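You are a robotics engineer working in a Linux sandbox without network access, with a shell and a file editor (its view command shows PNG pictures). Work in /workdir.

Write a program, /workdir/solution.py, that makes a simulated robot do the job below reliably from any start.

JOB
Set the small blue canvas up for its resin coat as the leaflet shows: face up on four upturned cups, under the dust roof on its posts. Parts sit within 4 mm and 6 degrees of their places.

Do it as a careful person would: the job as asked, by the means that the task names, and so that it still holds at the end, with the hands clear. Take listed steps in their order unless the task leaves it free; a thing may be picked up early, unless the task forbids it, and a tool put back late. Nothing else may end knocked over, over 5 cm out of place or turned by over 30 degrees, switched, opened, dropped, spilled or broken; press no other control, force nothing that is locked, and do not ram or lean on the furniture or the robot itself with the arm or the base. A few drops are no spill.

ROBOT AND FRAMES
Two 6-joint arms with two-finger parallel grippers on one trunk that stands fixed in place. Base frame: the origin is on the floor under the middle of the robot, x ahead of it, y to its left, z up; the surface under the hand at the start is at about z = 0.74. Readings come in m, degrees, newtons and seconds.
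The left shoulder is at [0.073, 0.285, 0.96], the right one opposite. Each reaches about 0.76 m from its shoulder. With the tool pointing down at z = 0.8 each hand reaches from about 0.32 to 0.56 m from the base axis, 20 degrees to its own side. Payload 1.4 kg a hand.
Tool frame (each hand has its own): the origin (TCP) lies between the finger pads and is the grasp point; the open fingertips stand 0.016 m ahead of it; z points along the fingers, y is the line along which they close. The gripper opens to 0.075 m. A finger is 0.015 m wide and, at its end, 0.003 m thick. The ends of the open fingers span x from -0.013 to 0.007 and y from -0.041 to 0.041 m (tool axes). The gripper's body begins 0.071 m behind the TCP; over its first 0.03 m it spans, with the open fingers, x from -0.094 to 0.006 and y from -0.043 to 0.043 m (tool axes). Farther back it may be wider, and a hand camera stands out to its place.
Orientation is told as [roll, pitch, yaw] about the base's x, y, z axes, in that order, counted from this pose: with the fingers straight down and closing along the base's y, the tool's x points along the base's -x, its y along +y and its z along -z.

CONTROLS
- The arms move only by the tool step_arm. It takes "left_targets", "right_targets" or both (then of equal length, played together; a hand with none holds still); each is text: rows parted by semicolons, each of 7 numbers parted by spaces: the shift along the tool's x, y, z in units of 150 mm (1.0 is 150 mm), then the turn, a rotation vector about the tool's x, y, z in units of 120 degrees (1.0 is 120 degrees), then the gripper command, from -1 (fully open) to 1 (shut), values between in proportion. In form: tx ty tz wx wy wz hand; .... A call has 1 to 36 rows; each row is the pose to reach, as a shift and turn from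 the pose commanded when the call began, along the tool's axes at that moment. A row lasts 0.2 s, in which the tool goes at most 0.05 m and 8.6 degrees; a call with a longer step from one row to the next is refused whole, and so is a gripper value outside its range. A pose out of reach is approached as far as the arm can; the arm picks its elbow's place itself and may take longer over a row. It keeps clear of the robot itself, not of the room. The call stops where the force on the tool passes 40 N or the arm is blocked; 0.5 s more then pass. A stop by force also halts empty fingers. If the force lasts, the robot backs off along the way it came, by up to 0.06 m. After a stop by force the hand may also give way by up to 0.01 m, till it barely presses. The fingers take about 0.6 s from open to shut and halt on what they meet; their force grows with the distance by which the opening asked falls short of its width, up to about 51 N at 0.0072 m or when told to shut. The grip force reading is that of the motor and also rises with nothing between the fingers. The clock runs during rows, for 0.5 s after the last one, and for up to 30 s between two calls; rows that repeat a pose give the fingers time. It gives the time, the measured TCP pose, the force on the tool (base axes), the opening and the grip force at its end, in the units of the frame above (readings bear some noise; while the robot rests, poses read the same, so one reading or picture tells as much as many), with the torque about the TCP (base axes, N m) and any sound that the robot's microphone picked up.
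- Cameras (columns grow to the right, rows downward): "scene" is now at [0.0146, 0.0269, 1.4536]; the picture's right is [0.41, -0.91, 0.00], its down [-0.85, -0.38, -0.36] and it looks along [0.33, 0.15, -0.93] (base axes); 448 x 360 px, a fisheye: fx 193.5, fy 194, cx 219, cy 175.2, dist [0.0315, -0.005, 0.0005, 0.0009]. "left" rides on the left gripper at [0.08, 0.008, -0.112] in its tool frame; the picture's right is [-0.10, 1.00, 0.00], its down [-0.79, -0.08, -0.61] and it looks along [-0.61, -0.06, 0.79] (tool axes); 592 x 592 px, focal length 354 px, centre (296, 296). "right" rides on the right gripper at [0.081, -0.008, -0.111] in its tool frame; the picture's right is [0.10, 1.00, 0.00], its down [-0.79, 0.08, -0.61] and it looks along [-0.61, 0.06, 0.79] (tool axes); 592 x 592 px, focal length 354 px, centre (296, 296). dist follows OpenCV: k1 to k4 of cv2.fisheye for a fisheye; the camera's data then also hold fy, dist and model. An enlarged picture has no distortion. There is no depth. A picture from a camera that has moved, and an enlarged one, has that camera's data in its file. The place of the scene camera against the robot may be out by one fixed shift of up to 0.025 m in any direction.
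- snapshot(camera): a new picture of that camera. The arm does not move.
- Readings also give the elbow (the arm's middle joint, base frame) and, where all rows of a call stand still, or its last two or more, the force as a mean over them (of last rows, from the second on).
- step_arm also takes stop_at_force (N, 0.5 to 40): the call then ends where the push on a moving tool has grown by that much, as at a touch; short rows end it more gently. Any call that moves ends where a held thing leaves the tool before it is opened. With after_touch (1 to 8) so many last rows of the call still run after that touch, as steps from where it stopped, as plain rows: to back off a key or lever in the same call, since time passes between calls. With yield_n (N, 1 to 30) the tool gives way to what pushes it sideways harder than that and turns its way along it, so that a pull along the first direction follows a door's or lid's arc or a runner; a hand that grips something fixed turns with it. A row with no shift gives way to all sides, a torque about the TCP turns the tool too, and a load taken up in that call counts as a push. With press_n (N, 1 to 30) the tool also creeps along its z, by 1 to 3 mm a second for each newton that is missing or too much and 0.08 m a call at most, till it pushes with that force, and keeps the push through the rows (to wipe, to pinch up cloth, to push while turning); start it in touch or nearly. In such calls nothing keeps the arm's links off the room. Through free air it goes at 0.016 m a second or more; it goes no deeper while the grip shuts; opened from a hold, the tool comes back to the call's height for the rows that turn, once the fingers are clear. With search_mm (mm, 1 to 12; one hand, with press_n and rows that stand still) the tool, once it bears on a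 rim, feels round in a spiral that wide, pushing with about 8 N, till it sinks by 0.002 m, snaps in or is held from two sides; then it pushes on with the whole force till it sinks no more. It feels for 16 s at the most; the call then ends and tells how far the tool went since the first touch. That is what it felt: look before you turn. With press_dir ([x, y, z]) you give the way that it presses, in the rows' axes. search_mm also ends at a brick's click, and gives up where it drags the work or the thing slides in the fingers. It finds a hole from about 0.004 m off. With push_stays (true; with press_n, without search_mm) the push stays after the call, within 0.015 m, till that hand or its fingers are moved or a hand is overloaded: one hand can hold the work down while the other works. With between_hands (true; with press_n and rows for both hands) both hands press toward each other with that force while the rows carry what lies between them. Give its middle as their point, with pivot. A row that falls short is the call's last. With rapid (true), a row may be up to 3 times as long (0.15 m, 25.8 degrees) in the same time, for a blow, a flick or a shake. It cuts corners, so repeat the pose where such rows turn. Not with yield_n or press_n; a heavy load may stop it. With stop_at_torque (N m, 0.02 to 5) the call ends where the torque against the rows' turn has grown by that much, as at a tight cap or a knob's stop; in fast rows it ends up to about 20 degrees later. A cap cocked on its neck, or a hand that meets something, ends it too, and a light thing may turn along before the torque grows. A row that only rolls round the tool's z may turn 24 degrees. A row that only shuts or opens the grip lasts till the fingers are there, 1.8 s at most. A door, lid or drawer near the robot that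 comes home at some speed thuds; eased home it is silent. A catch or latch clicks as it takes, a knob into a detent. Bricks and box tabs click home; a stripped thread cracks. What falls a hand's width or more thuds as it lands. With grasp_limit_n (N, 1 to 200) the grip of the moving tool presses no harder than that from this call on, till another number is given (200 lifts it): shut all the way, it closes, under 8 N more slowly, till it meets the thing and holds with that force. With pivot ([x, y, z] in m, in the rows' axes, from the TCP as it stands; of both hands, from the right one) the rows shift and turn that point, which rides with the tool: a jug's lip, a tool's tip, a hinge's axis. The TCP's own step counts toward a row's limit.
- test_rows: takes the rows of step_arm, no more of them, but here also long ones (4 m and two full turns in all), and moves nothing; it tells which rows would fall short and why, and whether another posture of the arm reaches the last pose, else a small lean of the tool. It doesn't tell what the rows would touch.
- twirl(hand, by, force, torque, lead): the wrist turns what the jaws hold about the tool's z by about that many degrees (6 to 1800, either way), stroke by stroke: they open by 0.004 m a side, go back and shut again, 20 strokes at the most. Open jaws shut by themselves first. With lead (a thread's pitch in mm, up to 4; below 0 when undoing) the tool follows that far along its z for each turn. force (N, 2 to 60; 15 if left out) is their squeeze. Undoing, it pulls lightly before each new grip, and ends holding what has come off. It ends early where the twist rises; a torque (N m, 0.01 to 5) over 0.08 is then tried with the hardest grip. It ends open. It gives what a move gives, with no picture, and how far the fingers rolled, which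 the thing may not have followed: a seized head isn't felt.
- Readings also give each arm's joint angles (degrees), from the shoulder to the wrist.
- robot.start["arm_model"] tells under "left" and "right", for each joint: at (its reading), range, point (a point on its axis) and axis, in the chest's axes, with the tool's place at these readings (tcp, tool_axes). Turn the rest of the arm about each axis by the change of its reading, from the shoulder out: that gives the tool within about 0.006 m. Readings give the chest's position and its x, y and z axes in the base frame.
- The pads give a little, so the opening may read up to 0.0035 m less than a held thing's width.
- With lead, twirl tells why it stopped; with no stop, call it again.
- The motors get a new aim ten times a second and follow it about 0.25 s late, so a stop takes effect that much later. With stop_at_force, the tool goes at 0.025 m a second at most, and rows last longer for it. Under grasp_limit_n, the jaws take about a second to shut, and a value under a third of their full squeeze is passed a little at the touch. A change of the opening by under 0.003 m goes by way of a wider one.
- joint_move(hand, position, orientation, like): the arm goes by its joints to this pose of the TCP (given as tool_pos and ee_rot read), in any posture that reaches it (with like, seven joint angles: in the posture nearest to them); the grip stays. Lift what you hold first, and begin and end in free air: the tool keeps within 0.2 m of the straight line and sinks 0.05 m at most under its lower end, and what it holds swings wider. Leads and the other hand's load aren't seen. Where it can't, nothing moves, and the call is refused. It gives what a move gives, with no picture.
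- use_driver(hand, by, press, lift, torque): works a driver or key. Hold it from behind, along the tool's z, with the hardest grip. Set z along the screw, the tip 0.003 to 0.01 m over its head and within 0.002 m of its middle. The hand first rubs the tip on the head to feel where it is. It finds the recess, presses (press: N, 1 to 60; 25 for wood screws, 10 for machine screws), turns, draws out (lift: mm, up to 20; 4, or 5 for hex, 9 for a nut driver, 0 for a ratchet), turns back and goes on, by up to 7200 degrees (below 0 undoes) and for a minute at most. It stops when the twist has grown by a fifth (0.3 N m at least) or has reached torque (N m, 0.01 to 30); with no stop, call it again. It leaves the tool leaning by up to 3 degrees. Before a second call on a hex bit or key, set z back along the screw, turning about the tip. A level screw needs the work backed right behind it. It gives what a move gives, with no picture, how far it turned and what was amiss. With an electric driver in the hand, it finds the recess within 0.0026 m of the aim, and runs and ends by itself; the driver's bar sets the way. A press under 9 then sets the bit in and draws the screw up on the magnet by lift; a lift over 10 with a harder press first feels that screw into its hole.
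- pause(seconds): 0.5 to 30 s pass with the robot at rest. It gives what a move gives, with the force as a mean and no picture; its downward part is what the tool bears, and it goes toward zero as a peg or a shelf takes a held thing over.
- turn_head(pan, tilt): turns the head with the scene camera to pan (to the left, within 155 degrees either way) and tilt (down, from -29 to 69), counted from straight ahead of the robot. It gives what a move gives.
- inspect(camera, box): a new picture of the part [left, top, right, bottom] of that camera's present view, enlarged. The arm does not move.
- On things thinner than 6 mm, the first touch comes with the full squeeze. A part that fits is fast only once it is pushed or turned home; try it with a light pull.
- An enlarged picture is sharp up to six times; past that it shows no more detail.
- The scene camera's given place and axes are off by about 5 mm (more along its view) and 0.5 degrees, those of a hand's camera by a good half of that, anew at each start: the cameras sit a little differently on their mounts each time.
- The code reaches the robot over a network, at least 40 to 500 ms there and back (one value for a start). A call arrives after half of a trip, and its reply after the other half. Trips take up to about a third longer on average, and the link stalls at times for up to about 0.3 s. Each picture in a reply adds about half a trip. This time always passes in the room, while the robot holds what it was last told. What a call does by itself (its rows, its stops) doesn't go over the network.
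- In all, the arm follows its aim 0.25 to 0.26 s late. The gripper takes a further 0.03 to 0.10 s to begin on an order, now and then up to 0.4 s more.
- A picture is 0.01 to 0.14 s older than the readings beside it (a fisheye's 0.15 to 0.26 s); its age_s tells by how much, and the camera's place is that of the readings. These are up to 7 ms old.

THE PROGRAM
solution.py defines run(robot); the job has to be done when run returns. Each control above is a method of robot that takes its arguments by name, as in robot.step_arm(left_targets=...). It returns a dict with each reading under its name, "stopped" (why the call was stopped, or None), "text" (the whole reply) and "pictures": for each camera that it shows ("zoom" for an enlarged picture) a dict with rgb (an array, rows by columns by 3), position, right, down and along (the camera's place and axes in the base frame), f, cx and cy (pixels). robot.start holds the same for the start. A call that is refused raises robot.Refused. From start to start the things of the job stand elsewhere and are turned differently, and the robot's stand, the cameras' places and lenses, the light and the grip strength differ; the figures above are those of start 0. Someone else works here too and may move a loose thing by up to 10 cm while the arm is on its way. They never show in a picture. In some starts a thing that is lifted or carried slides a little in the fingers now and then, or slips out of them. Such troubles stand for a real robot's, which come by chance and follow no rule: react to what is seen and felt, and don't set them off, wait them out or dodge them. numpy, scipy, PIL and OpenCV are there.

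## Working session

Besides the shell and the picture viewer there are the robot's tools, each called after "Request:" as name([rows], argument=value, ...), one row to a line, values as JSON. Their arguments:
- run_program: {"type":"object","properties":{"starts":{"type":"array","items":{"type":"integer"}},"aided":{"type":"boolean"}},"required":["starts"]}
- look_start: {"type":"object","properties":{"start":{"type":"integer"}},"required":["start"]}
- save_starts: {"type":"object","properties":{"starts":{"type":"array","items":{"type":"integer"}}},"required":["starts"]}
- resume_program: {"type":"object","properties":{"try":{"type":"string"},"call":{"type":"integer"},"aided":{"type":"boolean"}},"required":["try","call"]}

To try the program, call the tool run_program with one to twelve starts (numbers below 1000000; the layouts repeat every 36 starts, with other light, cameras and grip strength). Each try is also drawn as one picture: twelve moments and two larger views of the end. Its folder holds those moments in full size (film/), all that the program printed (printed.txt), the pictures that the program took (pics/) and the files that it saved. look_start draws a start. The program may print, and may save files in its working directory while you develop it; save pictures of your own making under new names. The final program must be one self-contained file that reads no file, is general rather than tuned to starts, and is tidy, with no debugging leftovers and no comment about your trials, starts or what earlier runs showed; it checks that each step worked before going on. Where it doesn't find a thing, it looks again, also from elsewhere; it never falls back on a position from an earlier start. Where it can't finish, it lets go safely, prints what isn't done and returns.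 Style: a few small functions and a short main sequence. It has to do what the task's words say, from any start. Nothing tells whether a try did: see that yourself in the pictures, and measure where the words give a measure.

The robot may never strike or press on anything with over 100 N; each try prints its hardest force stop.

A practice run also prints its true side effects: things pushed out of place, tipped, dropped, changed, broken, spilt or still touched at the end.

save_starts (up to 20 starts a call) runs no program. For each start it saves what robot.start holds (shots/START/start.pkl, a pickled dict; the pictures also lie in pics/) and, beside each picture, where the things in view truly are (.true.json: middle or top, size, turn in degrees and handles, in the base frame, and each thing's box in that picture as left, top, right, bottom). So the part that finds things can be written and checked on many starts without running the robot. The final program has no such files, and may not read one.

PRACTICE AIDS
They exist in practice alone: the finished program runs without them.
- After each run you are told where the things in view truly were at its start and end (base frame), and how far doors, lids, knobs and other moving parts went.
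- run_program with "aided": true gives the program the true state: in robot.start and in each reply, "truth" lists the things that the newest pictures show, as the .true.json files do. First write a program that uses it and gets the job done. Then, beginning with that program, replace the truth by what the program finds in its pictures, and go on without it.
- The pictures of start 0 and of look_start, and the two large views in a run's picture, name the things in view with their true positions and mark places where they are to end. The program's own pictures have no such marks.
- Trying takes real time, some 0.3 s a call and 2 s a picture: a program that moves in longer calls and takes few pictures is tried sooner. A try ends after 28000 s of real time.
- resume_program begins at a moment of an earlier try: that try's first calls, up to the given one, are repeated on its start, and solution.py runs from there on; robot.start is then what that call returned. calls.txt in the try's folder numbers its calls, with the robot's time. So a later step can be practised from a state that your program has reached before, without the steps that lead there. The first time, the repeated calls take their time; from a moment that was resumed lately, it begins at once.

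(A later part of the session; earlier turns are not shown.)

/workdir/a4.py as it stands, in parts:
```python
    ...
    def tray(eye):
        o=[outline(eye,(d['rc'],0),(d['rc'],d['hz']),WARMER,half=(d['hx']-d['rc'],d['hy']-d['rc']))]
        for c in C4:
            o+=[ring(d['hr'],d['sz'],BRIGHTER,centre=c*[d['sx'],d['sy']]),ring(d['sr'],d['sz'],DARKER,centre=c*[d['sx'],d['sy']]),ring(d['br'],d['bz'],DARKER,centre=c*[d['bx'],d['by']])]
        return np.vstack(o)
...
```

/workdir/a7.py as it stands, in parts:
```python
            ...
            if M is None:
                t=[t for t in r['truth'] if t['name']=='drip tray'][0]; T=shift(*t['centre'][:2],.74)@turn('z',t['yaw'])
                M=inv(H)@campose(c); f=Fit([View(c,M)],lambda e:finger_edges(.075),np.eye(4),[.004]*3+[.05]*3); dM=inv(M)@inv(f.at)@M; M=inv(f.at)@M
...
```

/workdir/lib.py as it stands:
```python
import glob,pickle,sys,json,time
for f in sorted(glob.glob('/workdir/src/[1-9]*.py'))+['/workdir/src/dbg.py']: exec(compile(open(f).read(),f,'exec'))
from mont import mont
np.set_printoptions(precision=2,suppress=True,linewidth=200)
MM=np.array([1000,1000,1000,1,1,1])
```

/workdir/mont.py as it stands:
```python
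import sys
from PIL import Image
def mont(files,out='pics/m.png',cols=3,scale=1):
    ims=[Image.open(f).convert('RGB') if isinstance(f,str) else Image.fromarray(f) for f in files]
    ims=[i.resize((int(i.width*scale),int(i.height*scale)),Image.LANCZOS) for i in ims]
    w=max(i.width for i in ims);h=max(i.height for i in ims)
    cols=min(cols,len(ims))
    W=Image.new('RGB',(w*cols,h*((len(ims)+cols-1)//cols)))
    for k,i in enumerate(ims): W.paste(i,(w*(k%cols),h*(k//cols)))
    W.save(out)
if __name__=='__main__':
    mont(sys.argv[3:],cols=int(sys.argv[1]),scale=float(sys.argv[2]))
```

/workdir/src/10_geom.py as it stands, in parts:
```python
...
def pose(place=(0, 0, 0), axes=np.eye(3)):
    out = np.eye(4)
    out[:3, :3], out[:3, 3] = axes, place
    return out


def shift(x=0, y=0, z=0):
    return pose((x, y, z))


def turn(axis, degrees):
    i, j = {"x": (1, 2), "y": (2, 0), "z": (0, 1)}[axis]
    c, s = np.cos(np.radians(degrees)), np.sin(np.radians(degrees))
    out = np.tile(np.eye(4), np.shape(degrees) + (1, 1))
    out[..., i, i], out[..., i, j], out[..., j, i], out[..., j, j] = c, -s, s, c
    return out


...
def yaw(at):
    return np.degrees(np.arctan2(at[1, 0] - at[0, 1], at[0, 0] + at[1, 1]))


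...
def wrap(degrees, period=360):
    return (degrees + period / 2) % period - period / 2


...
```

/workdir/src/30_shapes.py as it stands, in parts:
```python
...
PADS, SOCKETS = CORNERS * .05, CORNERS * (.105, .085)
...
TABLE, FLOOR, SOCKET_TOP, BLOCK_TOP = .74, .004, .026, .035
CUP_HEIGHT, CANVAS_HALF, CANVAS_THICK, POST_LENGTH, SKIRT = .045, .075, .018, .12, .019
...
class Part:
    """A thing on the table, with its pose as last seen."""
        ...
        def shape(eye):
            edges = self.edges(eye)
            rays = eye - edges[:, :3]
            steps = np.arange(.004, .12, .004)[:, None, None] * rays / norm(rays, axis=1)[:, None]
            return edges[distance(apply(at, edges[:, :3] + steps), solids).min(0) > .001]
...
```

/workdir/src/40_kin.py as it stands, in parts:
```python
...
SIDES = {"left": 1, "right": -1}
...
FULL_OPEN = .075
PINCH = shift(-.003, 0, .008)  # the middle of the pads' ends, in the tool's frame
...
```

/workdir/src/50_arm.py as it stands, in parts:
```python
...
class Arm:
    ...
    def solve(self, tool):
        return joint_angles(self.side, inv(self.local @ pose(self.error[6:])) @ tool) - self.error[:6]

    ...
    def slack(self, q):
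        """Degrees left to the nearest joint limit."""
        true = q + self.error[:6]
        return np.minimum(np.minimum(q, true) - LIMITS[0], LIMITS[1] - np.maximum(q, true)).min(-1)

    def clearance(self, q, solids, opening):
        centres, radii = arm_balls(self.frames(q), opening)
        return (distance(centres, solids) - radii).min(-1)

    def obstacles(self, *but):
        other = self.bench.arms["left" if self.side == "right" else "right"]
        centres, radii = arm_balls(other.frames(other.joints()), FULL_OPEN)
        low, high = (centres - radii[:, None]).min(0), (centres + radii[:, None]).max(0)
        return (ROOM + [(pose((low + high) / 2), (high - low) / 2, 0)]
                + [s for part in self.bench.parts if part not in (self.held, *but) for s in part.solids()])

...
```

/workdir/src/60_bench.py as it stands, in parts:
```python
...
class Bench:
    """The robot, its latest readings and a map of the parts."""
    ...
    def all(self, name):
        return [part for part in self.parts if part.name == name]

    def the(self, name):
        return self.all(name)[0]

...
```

View /workdir/runs/017_start0/film.png

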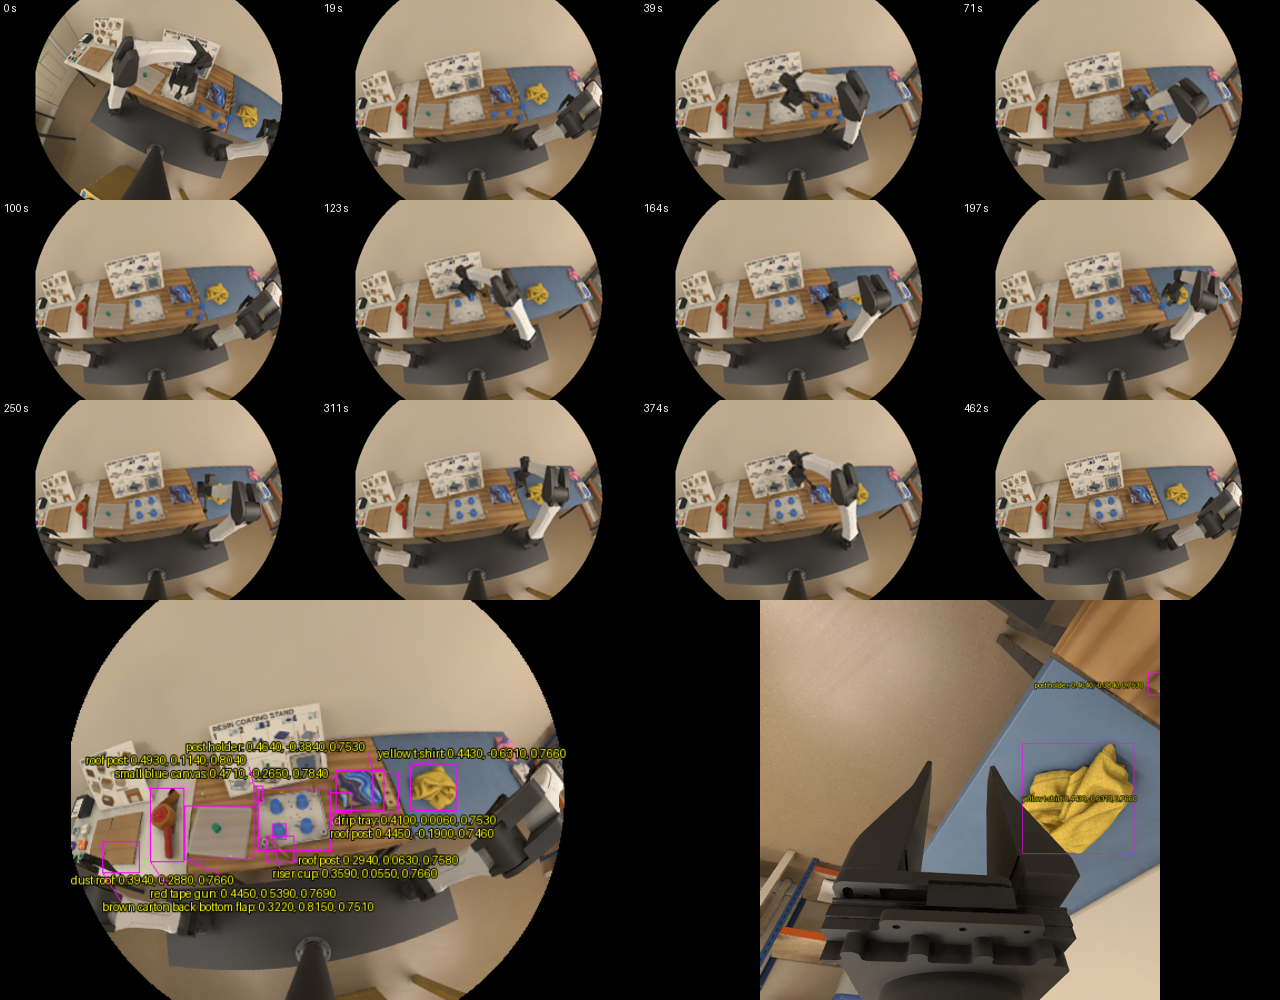

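```bash
cd /workdir && sed -n 1,400p runs/017_start0/log.txt | cut -c1-190 | tail -75
```

```text
[146 316s]   fit66 feel/register tray sh 0.89 n 122 [396.9  14.5 741.9] yaw 91.2 lean 0.8 d [2.3 4.8 1.9] T [410, 7, 740] -89.0 0
[147 316s]   fit67 align/feel post sh 0.92 n 81 [303.5 102.8 798.8] yaw 65.1 lean 1.7 d [-1.  -2.   1.7] T [319, 100, 798] -24.0 1
[148 322s]  align/glide r n21 [304.8 108.1 879.2] lag [-0.6 -1.1 -0.3] q [59 36 78 40  1 -5] w 10.7 g 26.2 F [-0.6, -1.2, 0.5]
[149 322s]   fit68 feel/register tray sh 0.90 n 112 [394.5   8.8 738.7] yaw 90.6 lean 0.4 d [-0.1 -0.9 -1.3] T [410, 7, 740] -89.0 0
[150 322s]   fit69 align/feel post sh 0.92 n 80 [305.6 111.9 777.2] yaw 66.4 lean 1.4 d [-0.6 -0.1 -0.5] T [321, 108, 776] -23.0 0
[151 327s]  align/glide r n19 [304.6 107.8 876.7] lag [-1.4 -1.3 -3.3] q [59 36 80 38  0 -6] w 10.7 g 26.2 F [1.2, 0.9, -0.1]
[152 327s]   fit70 feel/register tray sh 0.89 n 107 [394.5  10.9 739.5] yaw 91.0 lean 0.3 d [-0.1  1.3 -0.5] T [410, 7, 740] -89.0 0
[153 327s]   fit71 align/feel post sh 0.92 n 79 [306.9 110.7 773.6] yaw 66.1 lean 1.3 d [ 0.1  0.4 -0.6] T [321, 107, 772] -23.0 1
[154 332s]  align/glide r n19 [305.4 109.  878.7] lag [-0.5 -0.4 -1.9] q [59 35 81 36  0 -6] w 10.7 g 26.5 F [-0.8, -1.2, -0.3]
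[155 332s]   fit72 feel/register tray sh 0.91 n 116 [394.4   9.7 739.1] yaw 91.1 lean 0.2 d [-0.2  0.  -0.9] T [410, 7, 740] -89.0 0
[156 332s]   fit73 align/feel post sh 0.86 n 72 [308.5 114.5 776. ] yaw 66.1 lean 0.3 d [-0.1  0.1  0.1] T [322, 109, 774] -23.0 2
[157 336s]  align/glide r n19 [303.9 108.3 878. ] lag [-1.4 -0.5 -2.5] q [60 35 82 36  0 -6] w 10.7 g 26.8 F [0.6, 1.1, -1.5]
[158 336s]   fit74 feel/register tray sh 0.90 n 113 [394.8  10.3 739.9] yaw 91.0 lean 0.2 d [ 0.2  0.6 -0.1] T [410, 7, 740] -89.0 0
[159 336s]   fit75 align/feel post sh 0.88 n 74 [306.7 112.4 773.6] yaw 66.3 lean 1.6 d [ 0.2  0.2 -1.1] T [320, 108, 772] -23.0 2
[160 342s]  move/glide r n25 [308.8 114.5 869.4] lag [ 3.9  7.1 21. ] q [59 34 87 28  0 -6] w 10.5 g 26.9 F [-2.4, -3.1, 5.5]
[160 342s] sunk to [315.3 125.7 765.4] yaw 65.9 lean 2.6
[161 344s]  release/grip r n4 [308.1 113.  863.2] lag [ 3.1  5.6 14.8] q [59 35 87 28  0 -6] w 35.9 g 0.1 F [-0.3, -0.1, 2.0]
[162 346s]  release/glide r n6 [297.   95.4 884. ] lag [ 0.6  3.  -6. ] q [59 30 88 33  0 -6] w 35.9 g 0.1 F [3.8, 5.4, -0.9]
[163 352s]  park/travel r n25 [ 118.3 -516.4  995.5] lag [ 2.4  2.2 -6.7] q [-75  -1 101  74   1   0] w 35.9 g 0.0 F [0.9, -0.7, -2.4]
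[164 352s]   fit76 run/refit post sh 0.37 n 19 [300.3 113.1 743.8] yaw -0.0 lean 0.8 d [-7.3  0.1 -0.2] T [295, 63, 737] -31.0 102
[164 352s] == post [481.6 -93.7 744. ] 0.4465602594834417
[165 356s]  pick/travel r n14 [ 447.1 -380.7  916.2] lag [-5.2 -3.7  1.9] q [-13  19  95  41   2   0] w 35.9 g 0.1 F [-7.1, 0.4, -1.3]
[166 356s]   fit77 pick/register post sh 0.96 n 50 [ 478.6 -382.4  737.6] yaw 0.0 lean 0.6 d [-3.1 -2.3 -6.4] T [492, -384, 744] -90.0 0
[167 360s]  pick/glide r n14 [ 465.2 -377.7  874.4] lag [-0.7  0.7 -2.2] q [-12  25  98  33   2   0] w 35.9 g 0.0 F [-1.5, 0.7, -0.6]
[168 360s]   fit78 pick/register post sh 0.92 n 48 [ 482.6 -381.7  745.7] yaw -0.1 lean 0.3 d [ 0.9 -1.6  1.7] T [492, -384, 744] -90.0 0
[169 364s]  pick/glide r n18 [ 476.2 -380.7  848.5] lag [ 0.1 -1.2  0. ] q [-12  29  98  28   2   0] w 35.9 g 0.0 F [-1.8, 1.1, -0.2]
[170 367s]  pick/grip r n8 [ 476.4 -380.3  848.8] lag [ 0.3 -0.8  0.3] q [-12  29  98  28   2   0] w 10.7 g 25.9 F [0.1, -0.4, -0.1]
[171 370s]  pick/glide r n9 [ 472.8 -379.8  875.1] lag [-3.3 -0.3 -9.4] q [-12  28  94  35   2   0] w 10.7 g 26.5 F [-3.4, 1.0, -0.7]
[172 374s]  align/travel r n15 [473.6 -99.6 904.1] lag [-3.8 -2.7  2.3] q [25 33 78 45  2 -2] w 10.7 g 26.4 F [-3.4, -2.7, 0.0]
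[173 374s]   fit79 feel/register tray sh 0.91 n 146 [397.7  11.  736.2] yaw 91.2 lean 0.5 d [ 3.1  1.3 -3.8] T [410, 7, 740] -89.0 0
[174 374s]   fit80 align/feel post sh 0.71 n 66 [472.9 -99.3 803.1] yaw 36.0 lean 2.2 d [-1.1 -1.6  0.8] T [489, -103, 803] -53.0 1
[175 379s]  align/glide r n21 [476.1 -97.5 879.5] lag [-0.5 -0.9 -1.4] q [25 34 83 37  2 -2] w 10.7 g 27.4 F [-1.2, -1.0, 0.0]
[176 379s]   fit81 feel/register tray sh 0.86 n 124 [395.3   9.7 740.2] yaw 91.0 lean 0.3 d [0.7 0.  0.2] T [410, 7, 740] -89.0 0
[177 379s]   fit82 align/feel post sh 0.76 n 70 [479.7 -95.1 775.3] yaw 36.1 lean 1.1 d [-0.7 -0.6 -0. ] T [494, -98, 775] -53.0 1
[178 384s]  align/glide r n19 [477.2 -96.2 880.5] lag [-0.5 -0.4 -0.4] q [25 33 84 35  2 -2] w 10.7 g 26.4 F [-1.5, -0.4, 0.0]
[179 384s]   fit83 feel/register tray sh 0.86 n 126 [393.9  10.2 739.2] yaw 91.3 lean 0.2 d [-0.7  0.5 -0.8] T [410, 7, 740] -89.0 0
[180 384s]   fit84 align/feel post sh 0.72 n 66 [483.  -93.8 777.2] yaw 35.8 lean 0.0 d [ 0.3  0.3 -0.1] T [497, -98, 776] -53.0 2
[181 389s]  align/glide r n19 [477.5 -96.  880. ] lag [ 0.6 -0.3 -1. ] q [25 33 85 35  2 -2] w 10.7 g 26.9 F [1.4, 0.4, -0.1]
[182 389s]   fit85 feel/register tray sh 0.86 n 125 [395.    9.7 740.3] yaw 91.1 lean 0.1 d [0.5 0.  0.3] T [410, 7, 740] -89.0 0
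[183 389s]   fit86 align/feel post sh 0.68 n 63 [481.2 -93.5 776.5] yaw 36.1 lean 0.3 d [-0.7 -0.2  0.9] T [496, -97, 774] -53.0 2
[184 395s]  move/glide r n25 [477.4 -95.5 848.8] lag [-0.8 -0.8  1.7] q [25 36 88 30  2 -2] w 10.7 g 26.8 F [1.9, 0.8, 0.4]
[184 395s] sunk to [480.8 -93.4 745.7] yaw 36.0 lean 0.2
[185 397s]  release/grip r n4 [477.3 -95.4 848.6] lag [-0.9 -0.7  1.5] q [25 36 88 30  2 -2] w 36.0 g 0.0 F [-0.8, -0.3, -0.1]
[186 398s]  release/glide r n6 [ 466.5 -102.7  884.2] lag [ 2.4  0.2 -4.9] q [25 31 88 35  2 -2] w 36.0 g 0.1 F [5.3, 2.6, 0.3]
[187 404s]  park/travel r n20 [ 118.6 -516.9  998.9] lag [ 2.7  1.8 -3.2] q [-75  -2 101  73   1   0] w 36.0 g 0.1 F [-0.9, 3.9, -3.7]
[188 404s]   fit87 run/refit post sh 0.85 n 44 [482.3 -92.8 743.9] yaw -0.0 lean 0.1 d [ 0.7  0.8 -0.1] T [498, -96, 744] -53.0 0
[188 404s] == post [311.6 -96.9 744. ] 0.47136816506604895
[189 408s]  pick/travel r n15 [ 489.7 -378.2  916.7] lag [-6.4 -1.   2.4] q [-11  29  82  46   2  -1] w 36.0 g 0.1 F [-4.3, 0.4, -1.3]
[190 408s]   fit88 pick/register post sh 0.94 n 49 [ 519.1 -382.5  738.2] yaw -0.0 lean 0.5 d [-6.4 -2.1 -5.8] T [532, -383, 744] -90.0 0
[191 412s]  pick/glide r n14 [ 509.6 -378.   875.9] lag [-0.1  0.7 -0.8] q [-11  34  85  37   1  -1] w 36.0 g 0.1 F [3.2, -1.3, -0.5]
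[192 412s]   fit89 pick/register post sh 0.96 n 50 [ 526.4 -380.9  745.2] yaw 0.1 lean 0.4 d [ 1.  -0.6  1.2] T [532, -383, 744] -90.0 0
[193 416s]  pick/glide r n18 [ 519.5 -379.4  846.3] lag [-0.4  0.4 -2.2] q [-11  38  84  33   1  -1] w 36.0 g 0.0 F [4.0, -0.8, 0.5]
[194 420s]  pick/grip r n8 [ 519.2 -378.6  845.7] lag [-0.7  1.2 -2.8] q [-11  38  85  33   1  -1] w 10.8 g 26.7 F [2.1, -0.3, 0.3]
[195 422s]  pick/glide r n10 [ 518.3 -379.2  874.8] lag [-1.5  0.5 -9.7] q [-11  37  80  40   1  -1] w 10.8 g 26.7 F [5.2, -0.8, -0.4]
[196 427s]  align/travel r n15 [ 310.  -102.2  898.2] lag [ 3.9 -1.8 -0.5] q [ 38   3 119  34   1  -2] w 10.8 g 26.0 F [3.8, 1.1, -0.3]
[197 427s]   fit90 feel/register tray sh 0.89 n 236 [397.4  12.4 739. ] yaw 91.1 lean 0.8 d [ 2.8  2.7 -1. ] T [410, 6, 740] -89.0 0
[198 427s]   fit91 align/feel post sh 0.98 n 79 [ 311.4 -103.9  801.6] yaw 48.0 lean 1.7 d [-3.  -1.5  2.3] T [327, -106, 799] -42.0 1
[199 432s]  align/glide r n22 [307.9 -99.5 875.3] lag [-0.4  0.3 -1.1] q [ 38   5 124  26   1  -3] w 10.8 g 26.2 F [-0.8, -0.9, -0.1]
[200 432s]   fit92 feel/register tray sh 0.82 n 199 [395.5   8.4 739.1] yaw 90.8 lean 0.2 d [ 0.9 -1.2 -0.9] T [410, 6, 740] -89.0 0
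[201 432s]   fit93 align/feel post sh 0.90 n 70 [311.6 -95.6 776.2] yaw 48.3 lean 0.2 d [ 0.7  0.6 -0.2] T [326, -100, 774] -42.0 1
[202 437s]  align/glide r n19 [ 305.9 -103.2  874.4] lag [-2.  -1.9 -2.3] q [ 38   4 124  26   2  -2] w 10.8 g 26.4 F [-1.3, -0.3, -1.3]
[203 437s]   fit94 feel/register tray sh 0.79 n 181 [395.    9.  740.3] yaw 91.1 lean 0.3 d [ 0.4 -0.7  0.3] T [410, 6, 740] -89.0 0
[204 437s]   fit95 align/feel post sh 0.89 n 70 [308.5 -99.4 773.9] yaw 48.0 lean 0.5 d [0.3 0.1 0.3] T [324, -104, 772] -42.0 0
[205 442s]  align/glide r n19 [309.3 -99.4 875.9] lag [-1.2 -0.2 -0.6] q [ 38   6 122  28   2  -2] w 10.8 g 26.1 F [-1.5, -1.2, -0.1]
[206 442s]   fit96 feel/register tray sh 0.81 n 199 [393.6  10.4 739.5] yaw 91.2 lean 0.3 d [-1.   0.7 -0.5] T [410, 6, 740] -89.0 0
[207 442s]   fit97 align/feel post sh 0.95 n 76 [312.7 -97.3 777.3] yaw 48.1 lean 0.9 d [-0.3 -0.1 -0.3] T [329, -101, 775] -42.0 0
[208 447s]  align/glide r n19 [ 308.9 -101.5  875.7] lag [-0.5 -2.3 -1. ] q [ 38   5 123  27   1  -2] w 10.8 g 25.9 F [-0.1, 0.4, -0.9]
[209 447s]   fit98 feel/register tray sh 0.84 n 201 [395.2   9.6 740.9] yaw 91.0 lean 0.1 d [ 0.6 -0.1  0.9] T [410, 6, 740] -89.0 0
[210 447s]   fit99 align/feel post sh 0.87 n 69 [311.5 -98.8 775.3] yaw 48.1 lean 0.4 d [-0.   0.   0.1] T [327, -103, 773] -42.0 0
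[211 453s]  move/glide r n25 [325.8 -84.7 862.7] lag [16.3 13.4 19. ] q [ 38   7 126  17   2  -3] w 10.9 g 27.1 F [-2.4, -0.8, 8.0]
[211 453s] sunk to [335.8 -75.4 763.9] yaw 48.1 lean 5.2
[212 455s]  release/grip r n4 [317.3 -91.4 852.3] lag [7.8 6.6 8.7] q [ 38   8 127  18   2  -3] w 35.6 g 0.0 F [-1.2, -0.5, 2.5]
[213 456s]  release/glide r n6 [ 295.5 -109.   879.7] lag [-2.9 -0.6 -6.3] q [ 38   2 126  28   2  -3] w 35.6 g 0.0 F [0.9, 1.7, -2.6]
[214 462s]  park/travel r n20 [ 114.7 -516.4  998.7] lag [-1.2  2.2 -3.4] q [-75  -1 100  75   0   0] w 35.6 g 0.0 F [1.5, -1.6, -0.4]
[215 462s]   fit100 run/refit post sh 0.50 n 26 [ 305.9 -103.7  743.9] yaw 0.0 lean 0.9 d [-5.7 -6.8 -0.1] T [445, -190, 738] -58.0 90
```

```bash
cd /workdir && cat > lay.py <<'EOF'
from lib import *
def truth(n):
    out=[]
    for f in glob.glob(f'/workdir/shots/{n}/pics/*.true.json'):
        d=json.load(open(f)); d=d if isinstance(d,list) else d.get('things',d.get('truth'))
        out+=d
    for run in sorted(glob.glob('/workdir/runs/*_start*')):
        if int(run.split('start')[1])%36==n and glob.glob(run+'/truth0.pkl'): out+=pickle.load(open(run+'/truth0.pkl','rb')); break
    u=[]
    for t in out:
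        if not any(x['name']==t['name'] and norm(np.subtract(x['centre'],t['centre']))<.01 for x in u): u.append(t)
    return u
def layout(n):
    P=[]
    for t in truth(n):
        nm=t['name'].split()[-1]
        if t['name'] in('drip tray','riser cup','small blue canvas','dust roof','roof post','coating leaflet'):
            z=TABLE+{'canvas':BLOCK_TOP,'post':FLOOR}.get(nm,0)
            P.append(Part(nm,shift(*t['centre'][:2],z)@turn('z',t['yaw'] if nm not in('cup','post') else 0)))
    g=lambda nm:[p for p in P if p.name==nm]
    if g('canvas'): P.append(Part('block',g('canvas')[0].at@shift(z=-BLOCK_TOP)))
    if len(g('post'))==4: P.append(Part('holder',shift(*np.mean([p.at[:2,3] for p in g('post')],0),TABLE)@turn('z',90)))
    return P
class FakeArm(Arm):
    def __init__(s,b,side):
        s.bench,s.side=b,side; s.error=np.zeros(9); s.local=pose(); s.held=None; s.rest=s.aim=np.array([75.*SIDES[side],-2,100,74,0,0])
    def joints(s): return s.aim
    def width(s): return .04
def fake(n):
    b=Bench.__new__(Bench); b.parts=layout(n); b.arms={s:FakeArm(b,s) for s in SIDES}; return b
if __name__=='__main__':
    for n in range(24):
        b=fake(n); f=lambda p:f"({p.at[0,3]*100:.0f},{p.at[1,3]*100:.0f}"+(f"|{yaw(p.at):.0f})" if p.period else ")")
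        print(n,*[nm[:4]+''.join(f(p) for p in b.all(nm)) for nm in('tray','canvas','holder','roof','leaflet','cup')])
EOF
python3 lay.py; python3 -c "
import pickle;d=pickle.load(open('shots/0/start.pkl','rb'));print([ (j['range']) for j in d['arm_model']['right']['joints']] if 'joints' in d['arm_model']['right'] else d['arm_model']['right'])"
```

```text
0 tray(41,1|-89) canv(47,-26|-90) hold(48,-38|90) roof(39,29|80) leaf(66,5|-85) cup(32,-19)(32,-30)(26,-38)(34,-42)
1 tray(52,-25|91) canv(58,-45|-96) hold(51,-59|90) roof(46,4|-173) leaf cup(36,-57)(35,-17)(43,-47)
2 tray(43,3|-3) canv(52,-20|-93) hold(50,-34|90) roof(42,32|167) leaf(68,11|-90) cup(31,-14)(31,-26)(34,-33)(38,-18)
3 tray(50,-3|-82) canv(57,-26|-88) hold(55,-37|90) roof(47,28|-172) leaf cup(32,-14)(34,-24)(40,-38)(42,-22)
4 tray(41,5|-93) canv(43,-19|-94) hold(41,-32|90) roof(38,32|-13) leaf(64,8|-87) cup(24,-16)(28,-26)(27,-34)(65,-33)
5 tray(48,-5|-96) canv(56,-31|-92) hold(55,-44|90) roof(44,22|-178) leaf cup(33,-26)(31,-38)(42,-37)(41,-27)
6 tray(51,-2|90) canv(56,-24|-90) hold(54,-37|90) roof(48,30|-82) leaf cup(34,-38)(36,-27)(34,-15)
7 tray(43,9|-91) canv(49,-16|-76) hold(51,-32|90) roof(42,35|-175) leaf(70,7|-89) cup(28,-15)(32,-38)(27,-26)(35,-25)
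8 tray(47,-12|88) canv(54,-35|-86) hold(58,-49|90) roof(45,19|-170) leaf cup(72,-32)(36,-29)(33,-40)(40,-41)
9 tray(42,6|-88) canv(49,-20|-88) hold(51,-33|90) roof(44,33|-90) leaf(66,13|-92) cup(28,-12)(35,-24)(32,-33)(35,-16)
10 tray(48,-3|-84) canv(58,-27|-92) hold(53,-38|90) roof(48,26|166) leaf cup(32,-15)(37,-32)(32,-41)(45,-26)
11 tray(47,-4|78) canv(56,-24|-90) hold(55,-37|90) roof(44,26|-103) leaf cup(34,-25)(43,-25)(39,-36)(68,-25)
12 tray(41,-4|-93) canv(46,-30|-90) hold(43,-44|90) roof(39,23|6) leaf(64,0|-89) cup(24,-13)(24,-26)(26,-42)(33,-29)
13 tray(40,6|-90) canv(52,-20|-90) hold(48,-34|90) roof(44,33|-90) leaf(70,10|-90) cup(28,-12)(36,-24)(29,-34)(39,-16)
14 tray(48,-5|-89) canv(54,-28|-85) hold roof(48,23|-94) leaf cup(32,-20)(40,-26)(36,-37)(67,-34)
15 tray(45,6|-89) canv(52,-22|-88) hold(48,-34|90) roof(44,33|-89) leaf(68,12|-89) cup(29,-12)(35,-23)(31,-33)(38,-12)
16 tray(49,-29|-92) canv(53,-54|-101) hold(50,-68|90) roof(46,-1|168) leaf cup(33,-20)(36,-48)(36,-64)(33,-32)
17 tray(37,6|-95) canv(48,-20|-89) hold(46,-33|90) roof(38,33|-89) leaf(61,20|-87) cup(27,-37)(24,-22)(26,-30)(35,-14)
18 tray(40,6|91) canv(50,-20|-89) hold(51,-33|90) roof(42,33|-91) leaf cup(31,-13)(35,-33)(24,-33)(35,-25)
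19 tray(49,-10|-90) canv(58,-37|-90) hold(55,-49|90) roof(51,17|-80) leaf cup(34,-30)(45,-29)(37,-54)(33,-14)
20 tray(45,-4|-98) canv(52,-31|-100) hold(48,-43|90) roof(41,25|170) leaf(69,0|-90) cup(35,-24)(32,-33)(34,-43)(28,-14)
21 tray(36,3|-87) canv(52,-21|-81) hold(43,-34|90) roof(34,31|87) leaf(60,12|-92) cup(31,-27)(23,-21)(23,-38)(36,-18)
22 tray(50,-10|-88) canv(51,-35|-85) hold roof(47,17|-86) leaf cup(32,-13)(33,-22)(37,-47)(37,-36)
23 tray(48,-1|-95) canv(56,-24|-90) hold roof(45,27|-93) leaf cup(35,-27)(32,-12)(39,-36)(43,-21)
{'at': [-56.78, 20.93, 0.0, 85.15, 73.09, 91.16, -56.6], 'range': [[-148.0, 173.0], [-88.0, 118.0], [0.0, 0.0], [2.0, 175.0], [-88.0, 88.0], [2.0, 178.0], [-118.0, 118.0]], 'point': [[0.06, -0.3, -0.0409], [0.071, -0.3167, 0.0], [0.071, -0.3167, 0.0], [0.1227, -0.3956, 0.2466], [0.2607, -0.6065, 0.2363], [0.2829, -0.6404, 0.1629], [0.261, -0.6082, 0.1271]], 'axis': [[0.0, 0.0, 1.0], [0.8366, 0.5479, 0.0], [0.0, 0.0, 0.0], [0.8366, 0.5479, 0.0], [0.8366, 0.5479, 0.0], [-0.5478, 0.8365, -0.0143], [-0.0091, -0.0231, -0.9997]], 'slides': [False, False, False, False, False, False, False], 'tcp': [0.2158, -0.6111, -0.0035], 'tool_axes': [[-1.0, 0.0033, 0.009], [0.0031, 0.9997, -0.0231], [-0.0091, -0.0231, -0.9997]]}
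```

```bash
cd /workdir && cat > b1.py <<'EOF'
from lay import *
def tipped(at,pitch,pivot): return at@shift(pivot)@turn('y',pitch)@shift(-pivot)
def under(at,pitch): return tipped(at@shift(z=-.006),pitch,-CANVAS_HALF)@shift(z=(FULL_OPEN-CANVAS_THICK)/2)
psi=np.arange(-45,46,7.5)[:,None]; flip=np.array([90,-90])
G=shift(-CANVAS_HALF+.011,0,.009)@turn('z',psi)@turn('y',90)@turn('z',flip)@inv(PINCH)
al=np.arange(4,52,3.)
def table(arm,cv,at,pivot):
    out=[]
    for k in range(4):
        C=at@turn('z',90*k)
        F=tipped(C,al,pivot)[:,None,None]@G; A=under(C,al)[:,None,None]@G
        q=arm.solve(np.array([F,A,A@shift(z=-.04),shift(z=.03)@F]))
        sl=arm.slack(q).min(0); cl=arm.clearance(q,arm.obstacles(cv),FULL_OPEN).min(0)
        out.append((sl,cl,q[0]))
    return [np.array(x) for x in zip(*out)]
for n in range(24):
    b=fake(n); tray=b.the('tray'); cv=b.the('canvas'); arm=b.arms['right']
    b.parts=[p for p in b.parts if p.name!='cup']+[Part('cup',tray.at@shift(*c,FLOOR)) for c in PADS]
    a0=cv.at@turn('z',wrap(yaw(cv.at),90)-yaw(cv.at)); a1=tray.at@shift(z=.049)@turn('z',wrap(yaw(tray.at),90)-yaw(tray.at))
    r=[]
    for at,pv in((a0,.05),(a1,.069)):
        sl,cl,q=table(arm,cv,at,pv); ok=(sl>3)&(cl>.003)
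        amin=np.where(ok,al[None,:,None,None],99); r.append((amin,q))
    m0,m1=r[0][0].min((0,1)),r[1][0].min((0,1))
    cost=.5*m0+m1+abs(psi)*.2; i,j=np.unravel_index(cost.argmin(),cost.shape)
    s=''
    for amin,q in r:
        k,a=np.unravel_index(amin[:,:,i,j].argmin(),amin.shape[:2]); s+=f' | edge {k} a {amin[k,a,i,j]:.0f} q {q[k,a,i,j].round().astype(int)}'
    print(n,'psi',psi[i,0],flip[j],s,' psi0:',m0[6],m1[6])
EOF
python3 b1.py
```

```text
0 psi -7.5 90  | edge 0 a 37 q [  4   7 158 -37 -11 -93] | edge 1 a 7 q [ 10  56 121 -65  72 -67]  psi0: [37. 34.] [13. 34.]
1 psi -45.0 90  | edge 0 a 25 q [ -7  40 134 -59 -44 -90] | edge 1 a 10 q [-24  56 116 -63  68 -65]  psi0: [19. 22.] [25. 25.]
2 psi 0.0 90  | edge 0 a 25 q [ 15  31 154 -69 -16 -98] | edge 1 a 7 q [ 14  59 113 -58  72 -68]  psi0: [25. 22.] [ 7. 28.]
3 psi -22.5 -90  | edge 0 a 16 q [ 24  50 132 -72 -44  82] | edge 0 a 7 q [ 57  60 113 -63 -70  74]  psi0: [25. 22.] [19. 16.]
4 psi 7.5 90  | edge 0 a 46 q [  13   -2  154  -16   -5 -102] | edge 1 a 13 q [ 17  51 109 -24  72 -47]  psi0: [99. 31.] [ 7. 34.]
5 psi -7.5 -90  | edge 0 a 22 q [ 12  39 145 -70 -20  85] | edge 0 a 7 q [ 59  58 116 -62 -71  70]  psi0: [25. 25.] [13. 16.]
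6 psi -15.0 -90  | edge 0 a 16 q [ 26  49 138 -76 -40  81] | edge 0 a 7 q [ 58  61 106 -55 -72  70]  psi0: [25. 22.] [13.  7.]
7 psi 0.0 90  | edge 0 a 28 q [ 13  25 157 -64   1 -89] | edge 1 a 7 q [ 21  62 105 -59  67 -73]  psi0: [28. 28.] [7. 7.]
8 psi -7.5 90  | edge 0 a 25 q [-17  32 148 -65  12 -81] | edge 1 a 13 q [ -7  53  95  20  77 -10]  psi0: [22. 25.] [16. 22.]
9 psi -15.0 90  | edge 0 a 25 q [  23   28  159  -67  -34 -101] | edge 1 a 7 q [ 19  59 121 -77  57 -78]  psi0: [28. 25.] [10. 31.]
10 psi -22.5 90  | edge 0 a 19 q [ 13  43 141 -72 -37 -96] | edge 1 a 7 q [  5  61 110 -63  68 -71]  psi0: [22. 22.] [13. 19.]
11 psi 0.0 90  | edge 0 a 25 q [  3  33 147 -65  -3 -91] | edge 1 a 10 q [  4  53 116 -46  71 -59]  psi0: [25. 22.] [10. 13.]
12 psi -15.0 90  | edge 0 a 40 q [  1   2 157 -28 -16 -91] | edge 1 a 7 q [  3  55 133 -80  68 -71]  psi0: [40. 40.] [13. 34.]
13 psi -7.5 90  | edge 0 a 25 q [ 18  30 154 -67 -23 -98] | edge 1 a 7 q [ 19  58 122 -74  63 -75]  psi0: [28. 22.] [ 7. 34.]
14 psi -22.5 90  | edge 0 a 25 q [  6  31 151 -68 -24 -91] | edge 1 a 7 q [  2  59 116 -70  65 -73]  psi0: [25. 25.] [13. 19.]
15 psi -7.5 -90  | edge 0 a 22 q [ 29  37 147 -68 -32  79] | edge 1 a 7 q [ 21  57 127 -79  62 104]  psi0: [28. 25.] [10. 19.]
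16 psi 30.0 -90  | edge 0 a 10 q [-47  55 131 -76  65 104] | edge 3 a 16 q [ 31  61  76  52 -76 -16]  psi0: [16. 22.] [31. 28.]
17 psi 0.0 90  | edge 0 a 34 q [ 13  13 158 -46 -10 -97] | edge 1 a 7 q [ 20  57 128 -79  64 -76]  psi0: [34. 28.] [ 7. 40.]
18 psi 0.0 90  | edge 0 a 28 q [ 12  24 158 -64 -10 -95] | edge 1 a 7 q [ 18  58 114 -60  71 -68]  psi0: [28. 25.] [ 7. 34.]
19 psi -22.5 90  | edge 0 a 22 q [ -7  39 142 -70 -16 -87] | edge 1 a 7 q [ -6  58 116 -62  72 -67]  psi0: [19. 22.] [16. 19.]
20 psi -15.0 90  | edge 0 a 25 q [  7  29 155 -66 -30 -98] | edge 1 a 7 q [  5  57 127 -80  62 -76]  psi0: [28. 25.] [13. 16.]
21 psi -7.5 90  | edge 0 a 28 q [  9  26 153 -60  -8 -90] | edge 1 a 7 q [ 15  55 130 -75  69 -70]  psi0: [28. 49.] [13. 40.]
22 psi -15.0 -90  | edge 0 a 28 q [  5  28 155 -65 -15  90] | edge 0 a 7 q [ 52  57 127 -79 -64  78]  psi0: [25. 28.] [22. 19.]
23 psi -15.0 90  | edge 0 a 22 q [ 12  37 148 -71 -26 -95] | edge 1 a 7 q [  7  60 116 -71  62 -75]  psi0: [25. 22.] [13. 16.]
```

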